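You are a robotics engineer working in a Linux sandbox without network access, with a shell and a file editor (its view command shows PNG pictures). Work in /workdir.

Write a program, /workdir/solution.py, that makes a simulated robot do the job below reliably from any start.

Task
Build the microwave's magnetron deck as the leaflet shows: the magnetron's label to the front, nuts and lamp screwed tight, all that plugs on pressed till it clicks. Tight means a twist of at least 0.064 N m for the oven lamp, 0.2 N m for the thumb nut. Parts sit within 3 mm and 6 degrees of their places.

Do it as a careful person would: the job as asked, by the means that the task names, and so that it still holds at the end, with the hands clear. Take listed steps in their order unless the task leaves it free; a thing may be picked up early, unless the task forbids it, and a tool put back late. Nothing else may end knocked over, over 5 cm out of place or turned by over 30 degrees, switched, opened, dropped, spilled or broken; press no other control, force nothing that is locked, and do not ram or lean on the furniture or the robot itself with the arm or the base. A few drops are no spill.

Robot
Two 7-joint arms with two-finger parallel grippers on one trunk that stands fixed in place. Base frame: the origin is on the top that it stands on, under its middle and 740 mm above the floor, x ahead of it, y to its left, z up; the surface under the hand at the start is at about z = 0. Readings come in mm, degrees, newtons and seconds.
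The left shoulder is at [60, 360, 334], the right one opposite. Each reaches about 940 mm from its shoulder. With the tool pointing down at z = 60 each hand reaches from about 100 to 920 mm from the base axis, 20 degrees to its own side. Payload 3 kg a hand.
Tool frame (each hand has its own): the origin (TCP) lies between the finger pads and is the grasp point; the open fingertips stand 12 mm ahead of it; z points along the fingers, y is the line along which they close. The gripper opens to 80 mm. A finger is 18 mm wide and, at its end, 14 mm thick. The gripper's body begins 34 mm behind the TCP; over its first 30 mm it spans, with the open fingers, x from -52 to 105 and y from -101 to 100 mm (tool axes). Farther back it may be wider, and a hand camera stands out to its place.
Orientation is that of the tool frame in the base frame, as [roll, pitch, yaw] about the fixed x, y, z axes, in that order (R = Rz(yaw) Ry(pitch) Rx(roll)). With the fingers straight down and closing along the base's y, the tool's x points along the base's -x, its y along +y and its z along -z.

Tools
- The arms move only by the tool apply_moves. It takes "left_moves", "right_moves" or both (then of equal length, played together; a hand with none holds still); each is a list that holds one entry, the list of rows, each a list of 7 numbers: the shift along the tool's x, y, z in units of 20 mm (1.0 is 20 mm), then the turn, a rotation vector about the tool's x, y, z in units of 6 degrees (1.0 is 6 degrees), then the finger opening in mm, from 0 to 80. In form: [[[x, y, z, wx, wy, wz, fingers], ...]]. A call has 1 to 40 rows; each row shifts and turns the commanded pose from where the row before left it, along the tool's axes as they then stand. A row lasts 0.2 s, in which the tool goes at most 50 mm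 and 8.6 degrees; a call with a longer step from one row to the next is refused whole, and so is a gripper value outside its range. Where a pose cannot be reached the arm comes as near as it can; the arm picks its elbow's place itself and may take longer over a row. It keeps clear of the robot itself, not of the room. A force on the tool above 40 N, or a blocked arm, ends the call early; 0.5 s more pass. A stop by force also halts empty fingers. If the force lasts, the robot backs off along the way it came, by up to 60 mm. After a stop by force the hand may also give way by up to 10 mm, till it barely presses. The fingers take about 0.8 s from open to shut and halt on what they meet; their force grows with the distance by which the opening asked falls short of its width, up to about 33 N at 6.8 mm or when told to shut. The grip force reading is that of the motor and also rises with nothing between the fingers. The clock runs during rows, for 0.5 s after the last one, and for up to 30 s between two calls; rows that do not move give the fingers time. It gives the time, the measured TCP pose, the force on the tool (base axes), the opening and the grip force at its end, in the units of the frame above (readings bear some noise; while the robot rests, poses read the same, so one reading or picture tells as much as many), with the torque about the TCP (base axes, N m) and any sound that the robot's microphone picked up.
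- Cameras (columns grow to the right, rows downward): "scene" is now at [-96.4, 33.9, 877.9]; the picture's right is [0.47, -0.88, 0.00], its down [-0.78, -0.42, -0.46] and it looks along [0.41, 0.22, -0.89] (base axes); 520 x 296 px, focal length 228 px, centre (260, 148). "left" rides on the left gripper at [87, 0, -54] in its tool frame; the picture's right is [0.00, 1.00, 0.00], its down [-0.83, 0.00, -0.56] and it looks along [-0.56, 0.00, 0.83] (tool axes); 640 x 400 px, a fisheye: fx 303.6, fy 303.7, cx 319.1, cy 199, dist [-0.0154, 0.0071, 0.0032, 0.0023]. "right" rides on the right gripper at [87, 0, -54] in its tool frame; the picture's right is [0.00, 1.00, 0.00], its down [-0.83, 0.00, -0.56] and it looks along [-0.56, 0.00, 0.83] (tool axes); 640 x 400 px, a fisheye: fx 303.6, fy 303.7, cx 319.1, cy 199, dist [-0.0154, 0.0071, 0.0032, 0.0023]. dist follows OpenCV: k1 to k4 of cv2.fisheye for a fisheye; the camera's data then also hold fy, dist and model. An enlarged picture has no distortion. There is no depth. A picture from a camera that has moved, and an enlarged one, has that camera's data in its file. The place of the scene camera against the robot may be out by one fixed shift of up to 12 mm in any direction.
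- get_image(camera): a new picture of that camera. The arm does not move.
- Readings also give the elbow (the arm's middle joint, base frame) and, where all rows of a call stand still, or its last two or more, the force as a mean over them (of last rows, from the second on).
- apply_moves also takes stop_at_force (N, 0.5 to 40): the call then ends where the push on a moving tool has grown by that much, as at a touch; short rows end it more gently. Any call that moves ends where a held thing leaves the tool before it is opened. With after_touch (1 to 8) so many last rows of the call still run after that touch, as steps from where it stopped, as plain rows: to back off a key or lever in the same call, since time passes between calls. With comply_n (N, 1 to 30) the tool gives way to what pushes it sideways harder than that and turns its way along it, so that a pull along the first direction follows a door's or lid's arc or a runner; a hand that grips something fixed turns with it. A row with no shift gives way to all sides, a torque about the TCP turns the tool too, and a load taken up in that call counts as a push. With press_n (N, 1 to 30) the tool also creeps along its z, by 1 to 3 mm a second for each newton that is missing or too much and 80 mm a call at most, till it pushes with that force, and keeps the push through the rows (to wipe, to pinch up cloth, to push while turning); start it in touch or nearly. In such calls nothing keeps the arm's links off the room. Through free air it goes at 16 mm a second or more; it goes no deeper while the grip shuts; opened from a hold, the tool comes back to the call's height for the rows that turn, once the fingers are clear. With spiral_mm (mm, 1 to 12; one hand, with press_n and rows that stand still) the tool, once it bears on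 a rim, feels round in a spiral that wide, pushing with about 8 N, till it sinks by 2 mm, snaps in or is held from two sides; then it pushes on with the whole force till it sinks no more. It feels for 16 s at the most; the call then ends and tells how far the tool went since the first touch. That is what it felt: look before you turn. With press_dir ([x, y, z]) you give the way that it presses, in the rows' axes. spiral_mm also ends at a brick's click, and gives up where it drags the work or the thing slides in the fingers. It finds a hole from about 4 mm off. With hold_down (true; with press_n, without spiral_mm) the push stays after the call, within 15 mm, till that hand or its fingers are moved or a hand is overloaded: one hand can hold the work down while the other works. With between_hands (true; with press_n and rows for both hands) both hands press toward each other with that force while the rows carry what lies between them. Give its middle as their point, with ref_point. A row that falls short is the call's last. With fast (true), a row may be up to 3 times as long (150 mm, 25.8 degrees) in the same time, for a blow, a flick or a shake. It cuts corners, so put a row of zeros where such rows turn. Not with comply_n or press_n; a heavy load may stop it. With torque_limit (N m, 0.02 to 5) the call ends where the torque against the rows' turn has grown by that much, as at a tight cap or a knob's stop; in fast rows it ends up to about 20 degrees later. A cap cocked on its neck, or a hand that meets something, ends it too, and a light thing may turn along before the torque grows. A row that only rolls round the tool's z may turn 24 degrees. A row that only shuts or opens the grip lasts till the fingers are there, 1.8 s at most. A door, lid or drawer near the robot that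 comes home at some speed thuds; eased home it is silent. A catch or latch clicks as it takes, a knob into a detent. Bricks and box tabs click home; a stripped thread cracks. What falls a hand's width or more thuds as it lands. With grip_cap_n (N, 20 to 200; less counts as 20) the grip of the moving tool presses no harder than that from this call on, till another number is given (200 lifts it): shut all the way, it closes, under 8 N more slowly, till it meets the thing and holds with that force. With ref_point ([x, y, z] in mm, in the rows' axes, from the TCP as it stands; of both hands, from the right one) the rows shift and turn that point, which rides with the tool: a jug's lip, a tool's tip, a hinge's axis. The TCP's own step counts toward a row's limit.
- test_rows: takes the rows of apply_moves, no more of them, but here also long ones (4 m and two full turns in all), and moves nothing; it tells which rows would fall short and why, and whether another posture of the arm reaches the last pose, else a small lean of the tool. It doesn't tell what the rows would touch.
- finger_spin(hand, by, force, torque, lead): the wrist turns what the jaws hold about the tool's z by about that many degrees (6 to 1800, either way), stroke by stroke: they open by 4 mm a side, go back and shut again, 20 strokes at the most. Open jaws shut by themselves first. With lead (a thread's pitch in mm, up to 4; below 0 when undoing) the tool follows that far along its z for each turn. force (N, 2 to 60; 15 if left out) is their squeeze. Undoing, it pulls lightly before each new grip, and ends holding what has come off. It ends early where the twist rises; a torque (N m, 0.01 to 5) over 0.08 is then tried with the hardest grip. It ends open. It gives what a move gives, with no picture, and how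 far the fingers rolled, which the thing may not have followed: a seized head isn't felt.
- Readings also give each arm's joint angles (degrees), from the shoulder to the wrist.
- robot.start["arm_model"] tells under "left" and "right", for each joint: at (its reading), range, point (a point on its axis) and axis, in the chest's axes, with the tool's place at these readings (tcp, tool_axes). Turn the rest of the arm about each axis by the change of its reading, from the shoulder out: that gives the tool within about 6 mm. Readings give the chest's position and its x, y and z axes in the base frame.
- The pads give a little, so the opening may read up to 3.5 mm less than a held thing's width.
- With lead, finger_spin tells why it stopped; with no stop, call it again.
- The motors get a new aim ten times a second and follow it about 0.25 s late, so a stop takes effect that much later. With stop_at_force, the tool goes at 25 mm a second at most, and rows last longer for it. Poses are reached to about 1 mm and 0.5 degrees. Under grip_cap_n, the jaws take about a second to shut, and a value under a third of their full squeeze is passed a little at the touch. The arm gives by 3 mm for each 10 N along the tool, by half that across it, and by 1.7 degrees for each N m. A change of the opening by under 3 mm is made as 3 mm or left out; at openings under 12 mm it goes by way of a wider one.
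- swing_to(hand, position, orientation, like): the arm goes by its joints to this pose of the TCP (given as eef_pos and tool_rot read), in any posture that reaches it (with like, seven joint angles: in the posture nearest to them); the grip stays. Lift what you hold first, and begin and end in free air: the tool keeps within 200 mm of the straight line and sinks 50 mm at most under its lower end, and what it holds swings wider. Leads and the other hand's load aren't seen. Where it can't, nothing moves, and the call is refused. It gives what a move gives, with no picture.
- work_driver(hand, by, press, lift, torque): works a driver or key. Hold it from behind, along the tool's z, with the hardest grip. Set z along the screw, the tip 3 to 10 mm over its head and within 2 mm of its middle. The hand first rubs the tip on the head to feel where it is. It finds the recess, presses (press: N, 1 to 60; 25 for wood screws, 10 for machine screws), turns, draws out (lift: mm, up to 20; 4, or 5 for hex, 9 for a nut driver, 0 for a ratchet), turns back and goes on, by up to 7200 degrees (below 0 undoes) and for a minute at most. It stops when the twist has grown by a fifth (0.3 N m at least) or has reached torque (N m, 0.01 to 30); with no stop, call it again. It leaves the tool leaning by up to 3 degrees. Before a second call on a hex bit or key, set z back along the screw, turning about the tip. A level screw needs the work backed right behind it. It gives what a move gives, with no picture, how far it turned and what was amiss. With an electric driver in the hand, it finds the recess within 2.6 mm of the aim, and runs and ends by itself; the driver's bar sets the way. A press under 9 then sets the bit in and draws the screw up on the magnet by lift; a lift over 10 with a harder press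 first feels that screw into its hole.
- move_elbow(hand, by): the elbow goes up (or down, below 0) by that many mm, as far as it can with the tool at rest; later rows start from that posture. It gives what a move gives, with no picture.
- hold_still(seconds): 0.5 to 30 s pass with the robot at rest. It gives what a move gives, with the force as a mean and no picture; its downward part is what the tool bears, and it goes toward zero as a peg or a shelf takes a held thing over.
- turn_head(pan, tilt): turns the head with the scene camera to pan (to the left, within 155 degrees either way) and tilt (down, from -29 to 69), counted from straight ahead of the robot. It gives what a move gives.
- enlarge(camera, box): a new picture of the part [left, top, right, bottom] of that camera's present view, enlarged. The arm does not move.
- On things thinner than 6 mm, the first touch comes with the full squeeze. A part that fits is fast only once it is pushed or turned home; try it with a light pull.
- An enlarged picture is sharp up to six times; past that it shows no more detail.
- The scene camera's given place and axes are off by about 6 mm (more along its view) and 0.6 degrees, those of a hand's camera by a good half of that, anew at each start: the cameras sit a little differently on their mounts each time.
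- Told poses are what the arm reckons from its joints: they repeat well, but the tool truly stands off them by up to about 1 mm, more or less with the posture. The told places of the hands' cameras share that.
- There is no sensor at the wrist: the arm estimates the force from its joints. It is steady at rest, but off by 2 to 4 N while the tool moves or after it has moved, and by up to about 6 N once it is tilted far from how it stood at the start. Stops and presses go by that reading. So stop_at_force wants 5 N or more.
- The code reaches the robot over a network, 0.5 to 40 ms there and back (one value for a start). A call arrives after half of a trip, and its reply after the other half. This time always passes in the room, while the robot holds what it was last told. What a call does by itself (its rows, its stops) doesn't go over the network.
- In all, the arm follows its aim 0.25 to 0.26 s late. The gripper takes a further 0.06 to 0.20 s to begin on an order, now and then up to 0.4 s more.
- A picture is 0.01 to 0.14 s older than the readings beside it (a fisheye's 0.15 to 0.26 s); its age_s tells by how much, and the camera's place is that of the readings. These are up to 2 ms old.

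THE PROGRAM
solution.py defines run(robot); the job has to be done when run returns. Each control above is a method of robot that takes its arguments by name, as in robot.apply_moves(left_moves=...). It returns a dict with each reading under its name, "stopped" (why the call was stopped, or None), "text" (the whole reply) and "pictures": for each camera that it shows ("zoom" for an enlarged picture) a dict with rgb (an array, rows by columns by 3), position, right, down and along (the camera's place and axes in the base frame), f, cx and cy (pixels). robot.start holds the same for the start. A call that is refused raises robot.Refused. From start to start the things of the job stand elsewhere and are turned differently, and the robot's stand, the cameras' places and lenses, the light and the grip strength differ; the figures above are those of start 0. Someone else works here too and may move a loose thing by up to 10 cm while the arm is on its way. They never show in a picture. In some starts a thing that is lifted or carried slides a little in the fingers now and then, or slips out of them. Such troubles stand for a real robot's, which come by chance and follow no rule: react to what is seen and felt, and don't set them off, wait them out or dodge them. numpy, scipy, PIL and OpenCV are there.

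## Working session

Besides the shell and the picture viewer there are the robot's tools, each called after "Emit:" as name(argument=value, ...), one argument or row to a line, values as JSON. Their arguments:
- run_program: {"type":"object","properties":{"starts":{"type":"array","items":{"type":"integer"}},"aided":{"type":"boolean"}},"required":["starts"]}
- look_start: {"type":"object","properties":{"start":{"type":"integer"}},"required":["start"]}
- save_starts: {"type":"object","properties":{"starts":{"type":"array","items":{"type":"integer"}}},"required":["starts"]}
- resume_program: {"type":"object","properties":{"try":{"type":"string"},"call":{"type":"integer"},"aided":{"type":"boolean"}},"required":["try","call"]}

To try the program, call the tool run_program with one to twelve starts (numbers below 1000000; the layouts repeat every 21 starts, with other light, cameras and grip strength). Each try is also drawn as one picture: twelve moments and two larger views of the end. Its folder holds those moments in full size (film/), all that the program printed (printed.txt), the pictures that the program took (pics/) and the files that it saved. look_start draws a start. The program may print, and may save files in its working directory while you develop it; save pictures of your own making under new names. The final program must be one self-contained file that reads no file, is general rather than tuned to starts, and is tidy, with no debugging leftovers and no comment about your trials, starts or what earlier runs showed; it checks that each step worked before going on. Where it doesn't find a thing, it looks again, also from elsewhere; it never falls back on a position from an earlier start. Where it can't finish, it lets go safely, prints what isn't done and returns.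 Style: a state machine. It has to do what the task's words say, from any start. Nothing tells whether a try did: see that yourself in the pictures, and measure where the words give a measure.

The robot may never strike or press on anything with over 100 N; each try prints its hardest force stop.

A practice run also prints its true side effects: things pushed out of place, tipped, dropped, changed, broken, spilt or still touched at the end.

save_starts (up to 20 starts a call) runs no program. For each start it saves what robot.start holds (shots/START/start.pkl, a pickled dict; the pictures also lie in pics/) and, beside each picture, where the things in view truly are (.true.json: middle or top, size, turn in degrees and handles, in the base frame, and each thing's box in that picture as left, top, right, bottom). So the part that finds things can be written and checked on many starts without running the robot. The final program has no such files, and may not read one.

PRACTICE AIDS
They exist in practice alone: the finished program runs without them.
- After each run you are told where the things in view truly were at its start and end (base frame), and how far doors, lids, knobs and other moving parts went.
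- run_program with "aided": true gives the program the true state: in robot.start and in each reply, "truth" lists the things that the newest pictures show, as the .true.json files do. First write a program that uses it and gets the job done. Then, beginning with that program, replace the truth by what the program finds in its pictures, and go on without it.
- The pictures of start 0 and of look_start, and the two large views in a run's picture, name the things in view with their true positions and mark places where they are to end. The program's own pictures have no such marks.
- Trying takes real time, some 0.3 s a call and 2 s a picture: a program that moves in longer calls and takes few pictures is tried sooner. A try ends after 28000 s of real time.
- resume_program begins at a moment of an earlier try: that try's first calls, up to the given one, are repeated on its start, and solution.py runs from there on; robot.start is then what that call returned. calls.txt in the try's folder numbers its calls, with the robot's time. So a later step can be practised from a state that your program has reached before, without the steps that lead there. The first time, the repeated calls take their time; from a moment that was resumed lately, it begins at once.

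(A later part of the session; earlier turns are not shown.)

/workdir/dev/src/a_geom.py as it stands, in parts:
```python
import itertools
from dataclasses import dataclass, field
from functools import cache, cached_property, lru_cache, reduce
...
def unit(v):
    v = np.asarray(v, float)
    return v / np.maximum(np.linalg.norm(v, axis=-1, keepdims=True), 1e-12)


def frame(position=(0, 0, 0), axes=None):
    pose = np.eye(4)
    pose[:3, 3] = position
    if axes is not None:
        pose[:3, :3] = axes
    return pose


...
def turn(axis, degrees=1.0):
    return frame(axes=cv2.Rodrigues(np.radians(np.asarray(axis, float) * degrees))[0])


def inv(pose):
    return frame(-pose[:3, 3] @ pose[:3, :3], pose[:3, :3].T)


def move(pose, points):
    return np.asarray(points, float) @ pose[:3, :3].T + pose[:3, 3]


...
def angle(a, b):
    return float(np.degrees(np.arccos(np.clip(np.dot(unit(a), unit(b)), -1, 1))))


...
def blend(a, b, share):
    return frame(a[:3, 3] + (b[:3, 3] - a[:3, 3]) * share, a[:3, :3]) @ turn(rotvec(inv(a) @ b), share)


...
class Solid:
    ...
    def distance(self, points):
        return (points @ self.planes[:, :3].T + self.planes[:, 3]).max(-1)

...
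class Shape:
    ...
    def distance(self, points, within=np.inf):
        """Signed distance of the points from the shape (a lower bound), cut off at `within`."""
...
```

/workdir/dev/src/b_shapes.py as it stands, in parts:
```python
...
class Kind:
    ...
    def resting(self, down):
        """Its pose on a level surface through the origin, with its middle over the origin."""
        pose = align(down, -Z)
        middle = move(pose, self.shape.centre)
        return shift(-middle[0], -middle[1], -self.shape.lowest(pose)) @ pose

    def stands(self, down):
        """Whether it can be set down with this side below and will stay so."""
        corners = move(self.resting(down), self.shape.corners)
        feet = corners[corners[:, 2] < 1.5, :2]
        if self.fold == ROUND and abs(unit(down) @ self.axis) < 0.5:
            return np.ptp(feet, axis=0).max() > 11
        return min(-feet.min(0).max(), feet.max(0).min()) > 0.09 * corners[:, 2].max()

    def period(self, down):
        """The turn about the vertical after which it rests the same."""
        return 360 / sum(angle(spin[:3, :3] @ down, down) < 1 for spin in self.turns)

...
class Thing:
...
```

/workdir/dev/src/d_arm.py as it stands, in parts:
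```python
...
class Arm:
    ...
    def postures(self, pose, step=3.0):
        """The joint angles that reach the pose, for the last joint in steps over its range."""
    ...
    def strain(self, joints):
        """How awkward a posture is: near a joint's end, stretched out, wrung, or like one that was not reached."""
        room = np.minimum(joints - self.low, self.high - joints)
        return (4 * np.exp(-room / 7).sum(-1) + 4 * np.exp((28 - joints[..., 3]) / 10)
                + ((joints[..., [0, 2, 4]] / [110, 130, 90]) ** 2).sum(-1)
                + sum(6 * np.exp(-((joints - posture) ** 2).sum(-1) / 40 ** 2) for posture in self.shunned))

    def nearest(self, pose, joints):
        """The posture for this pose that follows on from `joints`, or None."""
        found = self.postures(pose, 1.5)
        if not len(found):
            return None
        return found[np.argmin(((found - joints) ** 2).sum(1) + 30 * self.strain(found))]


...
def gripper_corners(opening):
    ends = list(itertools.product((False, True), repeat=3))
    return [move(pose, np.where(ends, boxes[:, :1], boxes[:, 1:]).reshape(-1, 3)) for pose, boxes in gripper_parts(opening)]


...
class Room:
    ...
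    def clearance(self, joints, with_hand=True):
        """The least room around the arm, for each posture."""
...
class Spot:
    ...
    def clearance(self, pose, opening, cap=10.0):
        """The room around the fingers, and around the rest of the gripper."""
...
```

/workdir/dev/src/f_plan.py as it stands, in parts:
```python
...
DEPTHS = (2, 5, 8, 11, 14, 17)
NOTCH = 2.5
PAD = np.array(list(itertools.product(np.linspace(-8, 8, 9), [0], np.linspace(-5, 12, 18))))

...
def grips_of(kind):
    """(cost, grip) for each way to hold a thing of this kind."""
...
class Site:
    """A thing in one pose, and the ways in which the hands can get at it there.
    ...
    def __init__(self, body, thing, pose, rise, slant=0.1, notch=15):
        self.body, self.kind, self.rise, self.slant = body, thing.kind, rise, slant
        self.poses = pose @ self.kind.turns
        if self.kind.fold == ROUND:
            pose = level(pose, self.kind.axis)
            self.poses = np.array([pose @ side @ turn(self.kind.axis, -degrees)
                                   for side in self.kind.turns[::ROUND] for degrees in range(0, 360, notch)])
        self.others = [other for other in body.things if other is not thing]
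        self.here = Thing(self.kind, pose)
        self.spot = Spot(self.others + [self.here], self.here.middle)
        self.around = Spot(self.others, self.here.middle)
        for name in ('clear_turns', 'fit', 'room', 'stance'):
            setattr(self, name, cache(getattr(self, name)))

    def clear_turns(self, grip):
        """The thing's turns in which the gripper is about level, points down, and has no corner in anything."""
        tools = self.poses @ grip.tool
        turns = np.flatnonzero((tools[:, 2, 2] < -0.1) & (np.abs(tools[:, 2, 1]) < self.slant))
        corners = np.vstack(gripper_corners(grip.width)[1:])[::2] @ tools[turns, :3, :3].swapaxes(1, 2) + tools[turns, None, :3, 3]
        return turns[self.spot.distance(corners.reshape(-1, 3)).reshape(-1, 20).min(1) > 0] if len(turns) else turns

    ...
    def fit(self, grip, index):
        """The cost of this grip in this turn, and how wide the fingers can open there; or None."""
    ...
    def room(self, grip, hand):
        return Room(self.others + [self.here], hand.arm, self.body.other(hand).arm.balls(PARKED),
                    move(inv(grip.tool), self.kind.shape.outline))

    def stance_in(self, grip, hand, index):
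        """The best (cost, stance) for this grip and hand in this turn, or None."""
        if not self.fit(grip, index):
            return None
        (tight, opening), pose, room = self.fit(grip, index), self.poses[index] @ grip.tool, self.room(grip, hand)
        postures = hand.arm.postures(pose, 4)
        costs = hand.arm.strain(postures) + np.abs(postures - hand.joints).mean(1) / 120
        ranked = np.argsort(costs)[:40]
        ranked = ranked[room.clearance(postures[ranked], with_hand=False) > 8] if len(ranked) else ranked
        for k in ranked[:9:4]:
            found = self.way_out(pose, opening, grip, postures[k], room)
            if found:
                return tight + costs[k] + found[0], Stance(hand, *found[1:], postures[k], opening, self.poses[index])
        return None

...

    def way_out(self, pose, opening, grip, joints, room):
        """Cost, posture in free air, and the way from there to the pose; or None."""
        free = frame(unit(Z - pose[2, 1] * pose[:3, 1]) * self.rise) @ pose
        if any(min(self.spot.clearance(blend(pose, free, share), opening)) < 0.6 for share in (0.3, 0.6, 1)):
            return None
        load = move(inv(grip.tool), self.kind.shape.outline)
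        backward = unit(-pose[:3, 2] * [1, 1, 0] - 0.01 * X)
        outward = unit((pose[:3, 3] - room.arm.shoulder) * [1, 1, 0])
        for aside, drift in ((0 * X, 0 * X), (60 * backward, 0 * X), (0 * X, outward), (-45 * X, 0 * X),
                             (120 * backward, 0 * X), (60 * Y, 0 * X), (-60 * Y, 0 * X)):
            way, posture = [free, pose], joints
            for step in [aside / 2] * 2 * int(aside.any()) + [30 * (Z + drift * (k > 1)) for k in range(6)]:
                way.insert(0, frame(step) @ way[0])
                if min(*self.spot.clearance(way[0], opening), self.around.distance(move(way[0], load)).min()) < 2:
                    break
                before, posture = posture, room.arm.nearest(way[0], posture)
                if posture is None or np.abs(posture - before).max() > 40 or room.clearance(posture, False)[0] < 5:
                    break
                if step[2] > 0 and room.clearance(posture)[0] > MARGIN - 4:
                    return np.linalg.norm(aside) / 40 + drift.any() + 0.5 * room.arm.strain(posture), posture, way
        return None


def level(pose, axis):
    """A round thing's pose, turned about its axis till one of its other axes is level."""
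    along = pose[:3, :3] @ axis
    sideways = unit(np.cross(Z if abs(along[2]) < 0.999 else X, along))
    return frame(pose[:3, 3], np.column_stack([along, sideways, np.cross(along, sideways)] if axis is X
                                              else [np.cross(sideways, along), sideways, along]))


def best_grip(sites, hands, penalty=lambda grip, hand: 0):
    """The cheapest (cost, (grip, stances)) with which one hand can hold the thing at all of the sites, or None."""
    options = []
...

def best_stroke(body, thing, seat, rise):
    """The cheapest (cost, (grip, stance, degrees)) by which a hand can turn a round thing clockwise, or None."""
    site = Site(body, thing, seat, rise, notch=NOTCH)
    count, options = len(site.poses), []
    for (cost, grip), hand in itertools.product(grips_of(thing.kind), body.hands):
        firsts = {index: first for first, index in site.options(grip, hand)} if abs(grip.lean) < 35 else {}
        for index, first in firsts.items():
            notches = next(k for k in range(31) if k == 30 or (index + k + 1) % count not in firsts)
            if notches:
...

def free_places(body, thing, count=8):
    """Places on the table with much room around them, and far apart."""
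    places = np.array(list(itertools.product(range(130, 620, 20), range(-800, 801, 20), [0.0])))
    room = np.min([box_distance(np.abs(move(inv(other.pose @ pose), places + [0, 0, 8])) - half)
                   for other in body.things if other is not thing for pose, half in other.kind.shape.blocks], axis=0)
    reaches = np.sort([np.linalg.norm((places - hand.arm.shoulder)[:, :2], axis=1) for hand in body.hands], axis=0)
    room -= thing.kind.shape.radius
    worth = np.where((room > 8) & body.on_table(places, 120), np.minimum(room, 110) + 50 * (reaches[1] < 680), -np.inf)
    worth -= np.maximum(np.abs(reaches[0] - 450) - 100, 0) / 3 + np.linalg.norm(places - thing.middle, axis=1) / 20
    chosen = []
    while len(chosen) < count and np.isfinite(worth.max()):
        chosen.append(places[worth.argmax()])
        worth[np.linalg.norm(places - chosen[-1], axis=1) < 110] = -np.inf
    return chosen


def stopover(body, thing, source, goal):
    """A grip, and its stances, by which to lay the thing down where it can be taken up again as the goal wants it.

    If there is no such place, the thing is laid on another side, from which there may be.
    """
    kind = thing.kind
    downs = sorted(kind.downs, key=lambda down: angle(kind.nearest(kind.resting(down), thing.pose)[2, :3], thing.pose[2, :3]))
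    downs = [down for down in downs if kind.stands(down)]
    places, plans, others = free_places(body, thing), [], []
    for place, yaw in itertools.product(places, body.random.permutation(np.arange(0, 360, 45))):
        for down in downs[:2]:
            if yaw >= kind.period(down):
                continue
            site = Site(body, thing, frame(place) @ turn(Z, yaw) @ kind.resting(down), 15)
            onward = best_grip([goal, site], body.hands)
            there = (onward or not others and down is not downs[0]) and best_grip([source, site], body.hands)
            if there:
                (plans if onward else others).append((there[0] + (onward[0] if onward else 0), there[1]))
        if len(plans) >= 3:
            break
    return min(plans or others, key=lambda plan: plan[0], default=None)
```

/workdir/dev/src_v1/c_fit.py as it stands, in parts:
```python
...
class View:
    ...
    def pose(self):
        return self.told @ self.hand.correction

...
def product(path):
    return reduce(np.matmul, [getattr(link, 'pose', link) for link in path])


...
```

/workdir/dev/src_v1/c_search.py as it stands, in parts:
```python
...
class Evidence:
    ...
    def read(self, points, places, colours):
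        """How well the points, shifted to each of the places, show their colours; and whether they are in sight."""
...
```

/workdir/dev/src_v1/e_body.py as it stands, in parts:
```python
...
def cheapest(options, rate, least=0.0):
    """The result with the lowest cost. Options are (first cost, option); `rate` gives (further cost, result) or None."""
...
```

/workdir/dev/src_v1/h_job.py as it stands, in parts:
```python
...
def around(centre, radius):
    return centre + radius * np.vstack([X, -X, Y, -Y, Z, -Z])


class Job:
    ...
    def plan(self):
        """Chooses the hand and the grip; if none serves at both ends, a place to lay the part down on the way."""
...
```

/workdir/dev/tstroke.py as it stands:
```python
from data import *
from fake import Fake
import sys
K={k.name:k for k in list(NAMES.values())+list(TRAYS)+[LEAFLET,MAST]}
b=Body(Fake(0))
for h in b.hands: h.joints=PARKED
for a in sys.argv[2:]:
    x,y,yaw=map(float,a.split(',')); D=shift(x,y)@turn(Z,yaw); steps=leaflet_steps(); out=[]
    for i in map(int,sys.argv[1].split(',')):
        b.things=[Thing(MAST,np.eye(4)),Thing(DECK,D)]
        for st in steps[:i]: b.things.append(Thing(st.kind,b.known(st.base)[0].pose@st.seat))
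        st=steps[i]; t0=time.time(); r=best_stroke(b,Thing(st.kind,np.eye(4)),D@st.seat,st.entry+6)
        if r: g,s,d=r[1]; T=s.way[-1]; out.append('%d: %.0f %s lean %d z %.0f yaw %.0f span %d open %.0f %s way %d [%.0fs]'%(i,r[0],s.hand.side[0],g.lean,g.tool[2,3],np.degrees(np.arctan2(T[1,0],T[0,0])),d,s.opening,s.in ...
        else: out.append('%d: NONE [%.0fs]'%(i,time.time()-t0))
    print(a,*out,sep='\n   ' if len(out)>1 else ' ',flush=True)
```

```bash
cd /workdir/dev; python3 - <<'E'
s=open('src/a_geom.py').read()
s=s.replace("import itertools\n","import heapq\nimport itertools\n",1)
open('src/a_geom.py','w').write(s)

s=open('src/f_plan.py').read()
a=s.index("    def way_out("); b=s.index("def level(")
s=s[:a]+'''    def way_out(self, pose, opening, grip, joints, room):
        """Cost, posture in free air, and the way from there to the pose; or None. It is sought upward first."""
        free = frame(unit(Z - pose[2, 1] * pose[:3, 1]) * self.rise) @ pose
        if any(min(self.spot.clearance(blend(pose, free, share), opening)) < 0.6 for share in (0.3, 0.6, 1)):
            return None
        load = move(inv(grip.tool), self.kind.shape.outline)
        outward = unit((pose[:3, 3] - room.arm.shoulder) * [1, 1, 0])
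        axes = 30 * np.array([outward, np.cross(Z, outward), Z])
        order = itertools.count()
        queue, tried = [(0.0, next(order), [(0, 0, 0), (0, 0, 0)], joints)], set()
        while queue and len(tried) < 36:
            rank, _, cells, before = heapq.heappop(queue)
            if cells[0] in tried:
                continue
            tried.add(cells[0])
            here, halfway = (frame(cell @ axes) @ free for cell in (np.array(cells[0]), np.mean(cells[:2], axis=0)))
            if cells[0] != cells[1] and any(min(*self.spot.clearance(p, opening), self.around.distance(move(p, load)).min()) < 1.5
                                            for p in (here, halfway)):
                continue
            posture = room.arm.nearest(here, before)
            if posture is None or np.abs(posture - before).max() > 35 or room.clearance(posture, False)[0] < 3:
                continue
            if cells[0][2] and room.clearance(posture)[0] > MARGIN - 4:
                steps = np.diff(cells, axis=0)
                bends = [cell for cell, a, b in zip(cells[1:], steps, steps[1:]) if (a != b).any()]
                return (0.7 * np.abs(steps[:, :2]).sum() + 0.5 * room.arm.strain(posture), posture,
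                        [frame(cell @ axes) @ free for cell in np.array([cells[0], *bends])] + [pose])
            for step, price in EXIT_STEPS:
                heapq.heappush(queue, (rank + price, next(order), [tuple(np.add(cells[0], step)), *cells], posture))
        return None


'''+s[b:]
s=s.replace("NOTCH = 2.5\n","""EXIT_STEPS = [((0, 0, 1), -1.0), *[((*side, up), 0.3 - 0.8 * up) for up in (1, 0) for side in ((1, 0), (0, 1), (0, -1), (-1, 0))]]
""")
a=s.index("def best_stroke("); b=s.index("def free_places(")
s=s[:a]+'''def best_stroke(site, hands):
    """The cheapest (cost, (grip, stance, degrees)) by which a hand can turn a round thing clockwise, or None."""
    count = len(site.poses)
    notch, options = 360 / count, []
    for (cost, grip), hand in itertools.product(grips_of(site.kind), hands):
        firsts = {index: first for first, index in site.options(grip, hand)} if abs(grip.lean) < 35 else {}
        for index, first in firsts.items():
            run = list(itertools.takewhile(firsts.__contains__, (index + np.arange(int(120 / notch) + 1)) % count))
            if len(run) > 1:
                hoped = 300 / (notch * (len(run) - 1))
                options.append((cost + first + hoped, (grip, hand, run, hoped)))

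    def rate(option):
        grip, hand, run, hoped = option
        fits = list(itertools.takewhile(bool, (site.fit(grip, index) for index in run)))
        found = (len(fits) - 1) * notch > 3.5 and site.stance_in(grip, hand, run[0])
        if not found:
            return None
        cost, stance = found
        posture, rated = stance.inner, []
        for k in range(1, len(fits)):
            before, posture = posture, hand.arm.nearest(site.poses[run[k]] @ grip.tool, posture)
            if (posture is None or np.abs(posture - before).max() > 12 + 2 * notch
                    or site.room(grip, hand).clearance(posture, False)[0] < 5):
                break
            tight = max(fit[0] for fit in fits[:k + 1]) - fits[0][0]
            rated.append((cost + tight + hand.arm.strain(posture) + 300 / (notch * k) - hoped, k))
        if not rated:
            return None
        cost, notches = min(rated)
        stance.opening = min(grip.width + 9, *(fit[1] for fit in fits[:notches + 1]))
        return cost, (grip, stance, notches * notch)

    return cheapest(options, rate, 8.0)


'''+s[b:]
s=s.replace("for degrees in range(0, 360, notch)]","for degrees in np.arange(0, 360, notch)]")
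s=s.replace("""        corners = np.vstack(gripper_corners(grip.width)[1:])[::2] @ tools[turns, :3, :3].swapaxes(1, 2) + tools[turns, None, :3, 3]
        return turns[self.spot.distance(corners.reshape(-1, 3)).reshape(-1, 20).min(1) > 0] if len(turns) else turns""",
"""        probes = PROBES @ tools[turns, :3, :3].swapaxes(1, 2) + tools[turns, None, :3, 3]
        return turns[self.spot.distance(probes.reshape(-1, 3)).reshape(-1, len(PROBES)).min(1) > 0]""")
s=s.replace("PAD = np.array(","""PROBES = np.array([(x, y, -34) for x in (-20, 20) for y in (-101, -50, 0, 50, 101)]
                  + [(x, y, z) for x, z in ((-52, -43), (96, -46), (76, -60)) for y in (-13, 13)], float)
PAD = np.array(""")
s=s.replace("ranked = ranked[room.clearance(postures[ranked], with_hand=False) > 8]","ranked = ranked[room.clearance(postures[ranked], with_hand=False) > 5]")
a=s.index("def stopover(")
s=s[:a]+'''def stopover(body, thing, goal, reach):
    """The cheapest plan that lays the thing down where it can be taken up again as the goal wants it, or None.

    `reach` gives the (cost, plan) by which the thing gets to a site. If there is no such place, the thing is laid on
    another side, from which there may be.
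    """
    kind = thing.kind
    downs = sorted(kind.downs, key=lambda down: angle(kind.nearest(kind.resting(down), thing.pose)[2, :3], thing.pose[2, :3]))
    downs = [down for down in downs if kind.stands(down)]
    plans, others = [], []
    for place in free_places(body, thing):
        for yaw, down in itertools.product(body.random.permutation(np.arange(0, 360, 45)), downs[:3]):
            if yaw >= kind.period(down):
                continue
            site = Site(body, thing, frame(place) @ turn(Z, yaw) @ kind.resting(down), 15)
            there = reach(site)
            onward = there and best_grip([goal, site], body.hands)
            if there:
                (plans if onward else others).append((there[0] + (onward[0] if onward else 20 * (down is downs[0])), there[1]))
            if len(plans) >= 3:
                return min(plans, key=lambda plan: plan[0])
    return min(plans or others, key=lambda plan: plan[0], default=None)


'''
open('src/f_plan.py','w').write(s)
s=open('tstroke.py').read()
s=s.replace("r=best_stroke(b,Thing(st.kind,np.eye(4)),D@st.seat,st.entry+6)","r=next(filter(None,(best_stroke(Site(b,Thing(st.kind,np.eye(4)),D@st.seat,st.entry+6,notch=n),b.hands) for n in(15,2))),None)")
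open('tstroke.py','w').write(s)
E
(python3 tstroke.py 5,6,7,8,17 310,58,-94 280,250,-90 261,49,-87) & python3 tstroke.py 5 284,255,-87 306,275,-91 292,135,-91 297,155,-87 253,54,-97 307,279,-92 309,233,-91 266,164,-99 269,69,-95 313,150,-90 269,99,-88 298,147,-91 313,266,-90 > /tmp/o.txt; wait; cat /tmp/o.txt
```

```text
310,58,-94
   5: 13 r lean -18 z 18 yaw -150 span 60 open 34 [ 79  28  -9 129 -39  12  79] way 3 [1s]
   6: 13 r lean 18 z 15 yaw -165 span 45 open 34 [34 45 24 98 -7 55 43] way 3 [0s]
   7: 10 r lean 0 z 15 yaw -135 span 75 open 34 [ 40  17  18 153 -28  11  39] way 4 [1s]
   8: 8 r lean 0 z 15 yaw -135 span 90 open 34 [ 28  23  17 141 -22  18  19] way 3 [0s]
   17: 14 r lean -24 z 39 yaw 135 span 60 open 34 [  35   65   56   87  -70   82 -205] way 5 [3s]
280,250,-90
   5: NONE [4s]
   6: 11 l lean 24 z 17 yaw -135 span 90 open 34 [ -4   6  -1 160  27  35  15] way 3 [0s]
   7: 9 r lean 0 z 15 yaw -135 span 75 open 34 [ 51  34  21 121 -26  29  47] way 3 [1s]
   8: 10 r lean 0 z 15 yaw -120 span 90 open 30 [ 40  41  22 110 -26  34  19] way 3 [1s]
   17: 24 l lean -18 z 42 yaw 120 span 45 open 34 [ -74   16    5  169 -116  -14  -13] way 3 [13s]
261,49,-87
   5: 13 r lean -13 z 21 yaw -135 span 75 open 34 [ 70  24   4 135 -40  12  67] way 3 [2s]
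   6: 10 r lean 24 z 17 yaw -135 span 75 open 34 [ 40  45  24  96 -11  66  23] way 3 [0s]
   7: 9 r lean 0 z 15 yaw -135 span 75 open 34 [ 37  16  22 158 -38  10  51] way 3 [1s]
   8: 7 r lean 0 z 15 yaw -135 span 75 open 34 [ 32  21  16 146 -22  15  23] way 3 [0s]
   17: 28 r lean 7 z 48 yaw -86 span 14 open 34 [ 54  40  24 106 -25  46  -1] way 5 [25s]
284,255,-87 5: NONE [4s]
306,275,-91 5: 60 l lean 0 z 21 yaw -20 span 8 open 34 [  23    7  -48  168 -143   -9  -81] way 6 [10s]
292,135,-91 5: 40 l lean 24 z 20 yaw 45 span 15 open 34 [ -49  -38  101  165 -127  -17   47] way 4 [5s]
297,155,-87 5: 38 l lean 18 z 20 yaw 54 span 20 open 34 [ -59  -30  100  167 -130  -15   47] way 4 [25s]
253,54,-97 5: 14 r lean 13 z 21 yaw 30 span 45 open 34 [ 65  27   9 130 -43  19 -97] way 4 [4s]
307,279,-92 5: 53 l lean 0 z 21 yaw -20 span 10 open 34 [  23    8  -50  168 -141   -9  -85] way 6 [10s]
309,233,-91 5: 60 l lean 0 z 21 yaw -20 span 8 open 34 [  38    8  -49  168 -141   -9  -69] way 6 [11s]
266,164,-99 5: 44 r lean 0 z 21 yaw -28 span 8 open 34 [ 34  58  51  97 -55  54 -45] way 3 [7s]
269,69,-95 5: 15 r lean -13 z 18 yaw -150 span 45 open 34 [ 73  28   1 128 -33  17  75] way 4 [5s]
313,150,-90 5: 18 r lean -13 z 21 yaw -135 span 30 open 34 [ 68  36   6 113 -27  21  51] way 5 [4s]
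269,99,-88 5: 28 r lean -18 z 20 yaw -135 span 15 open 34 [ 82  29  -7 128 -37  10  67] way 6 [7s]
298,147,-91 5: 40 l lean 24 z 20 yaw 45 span 15 open 34 [ -52  -35  101  166 -131  -14   47] way 4 [3s]
313,266,-90 5: 53 l lean 0 z 21 yaw -18 span 10 open 34 [  28    8  -49  168 -141   -9  -77] way 6 [11s]
```

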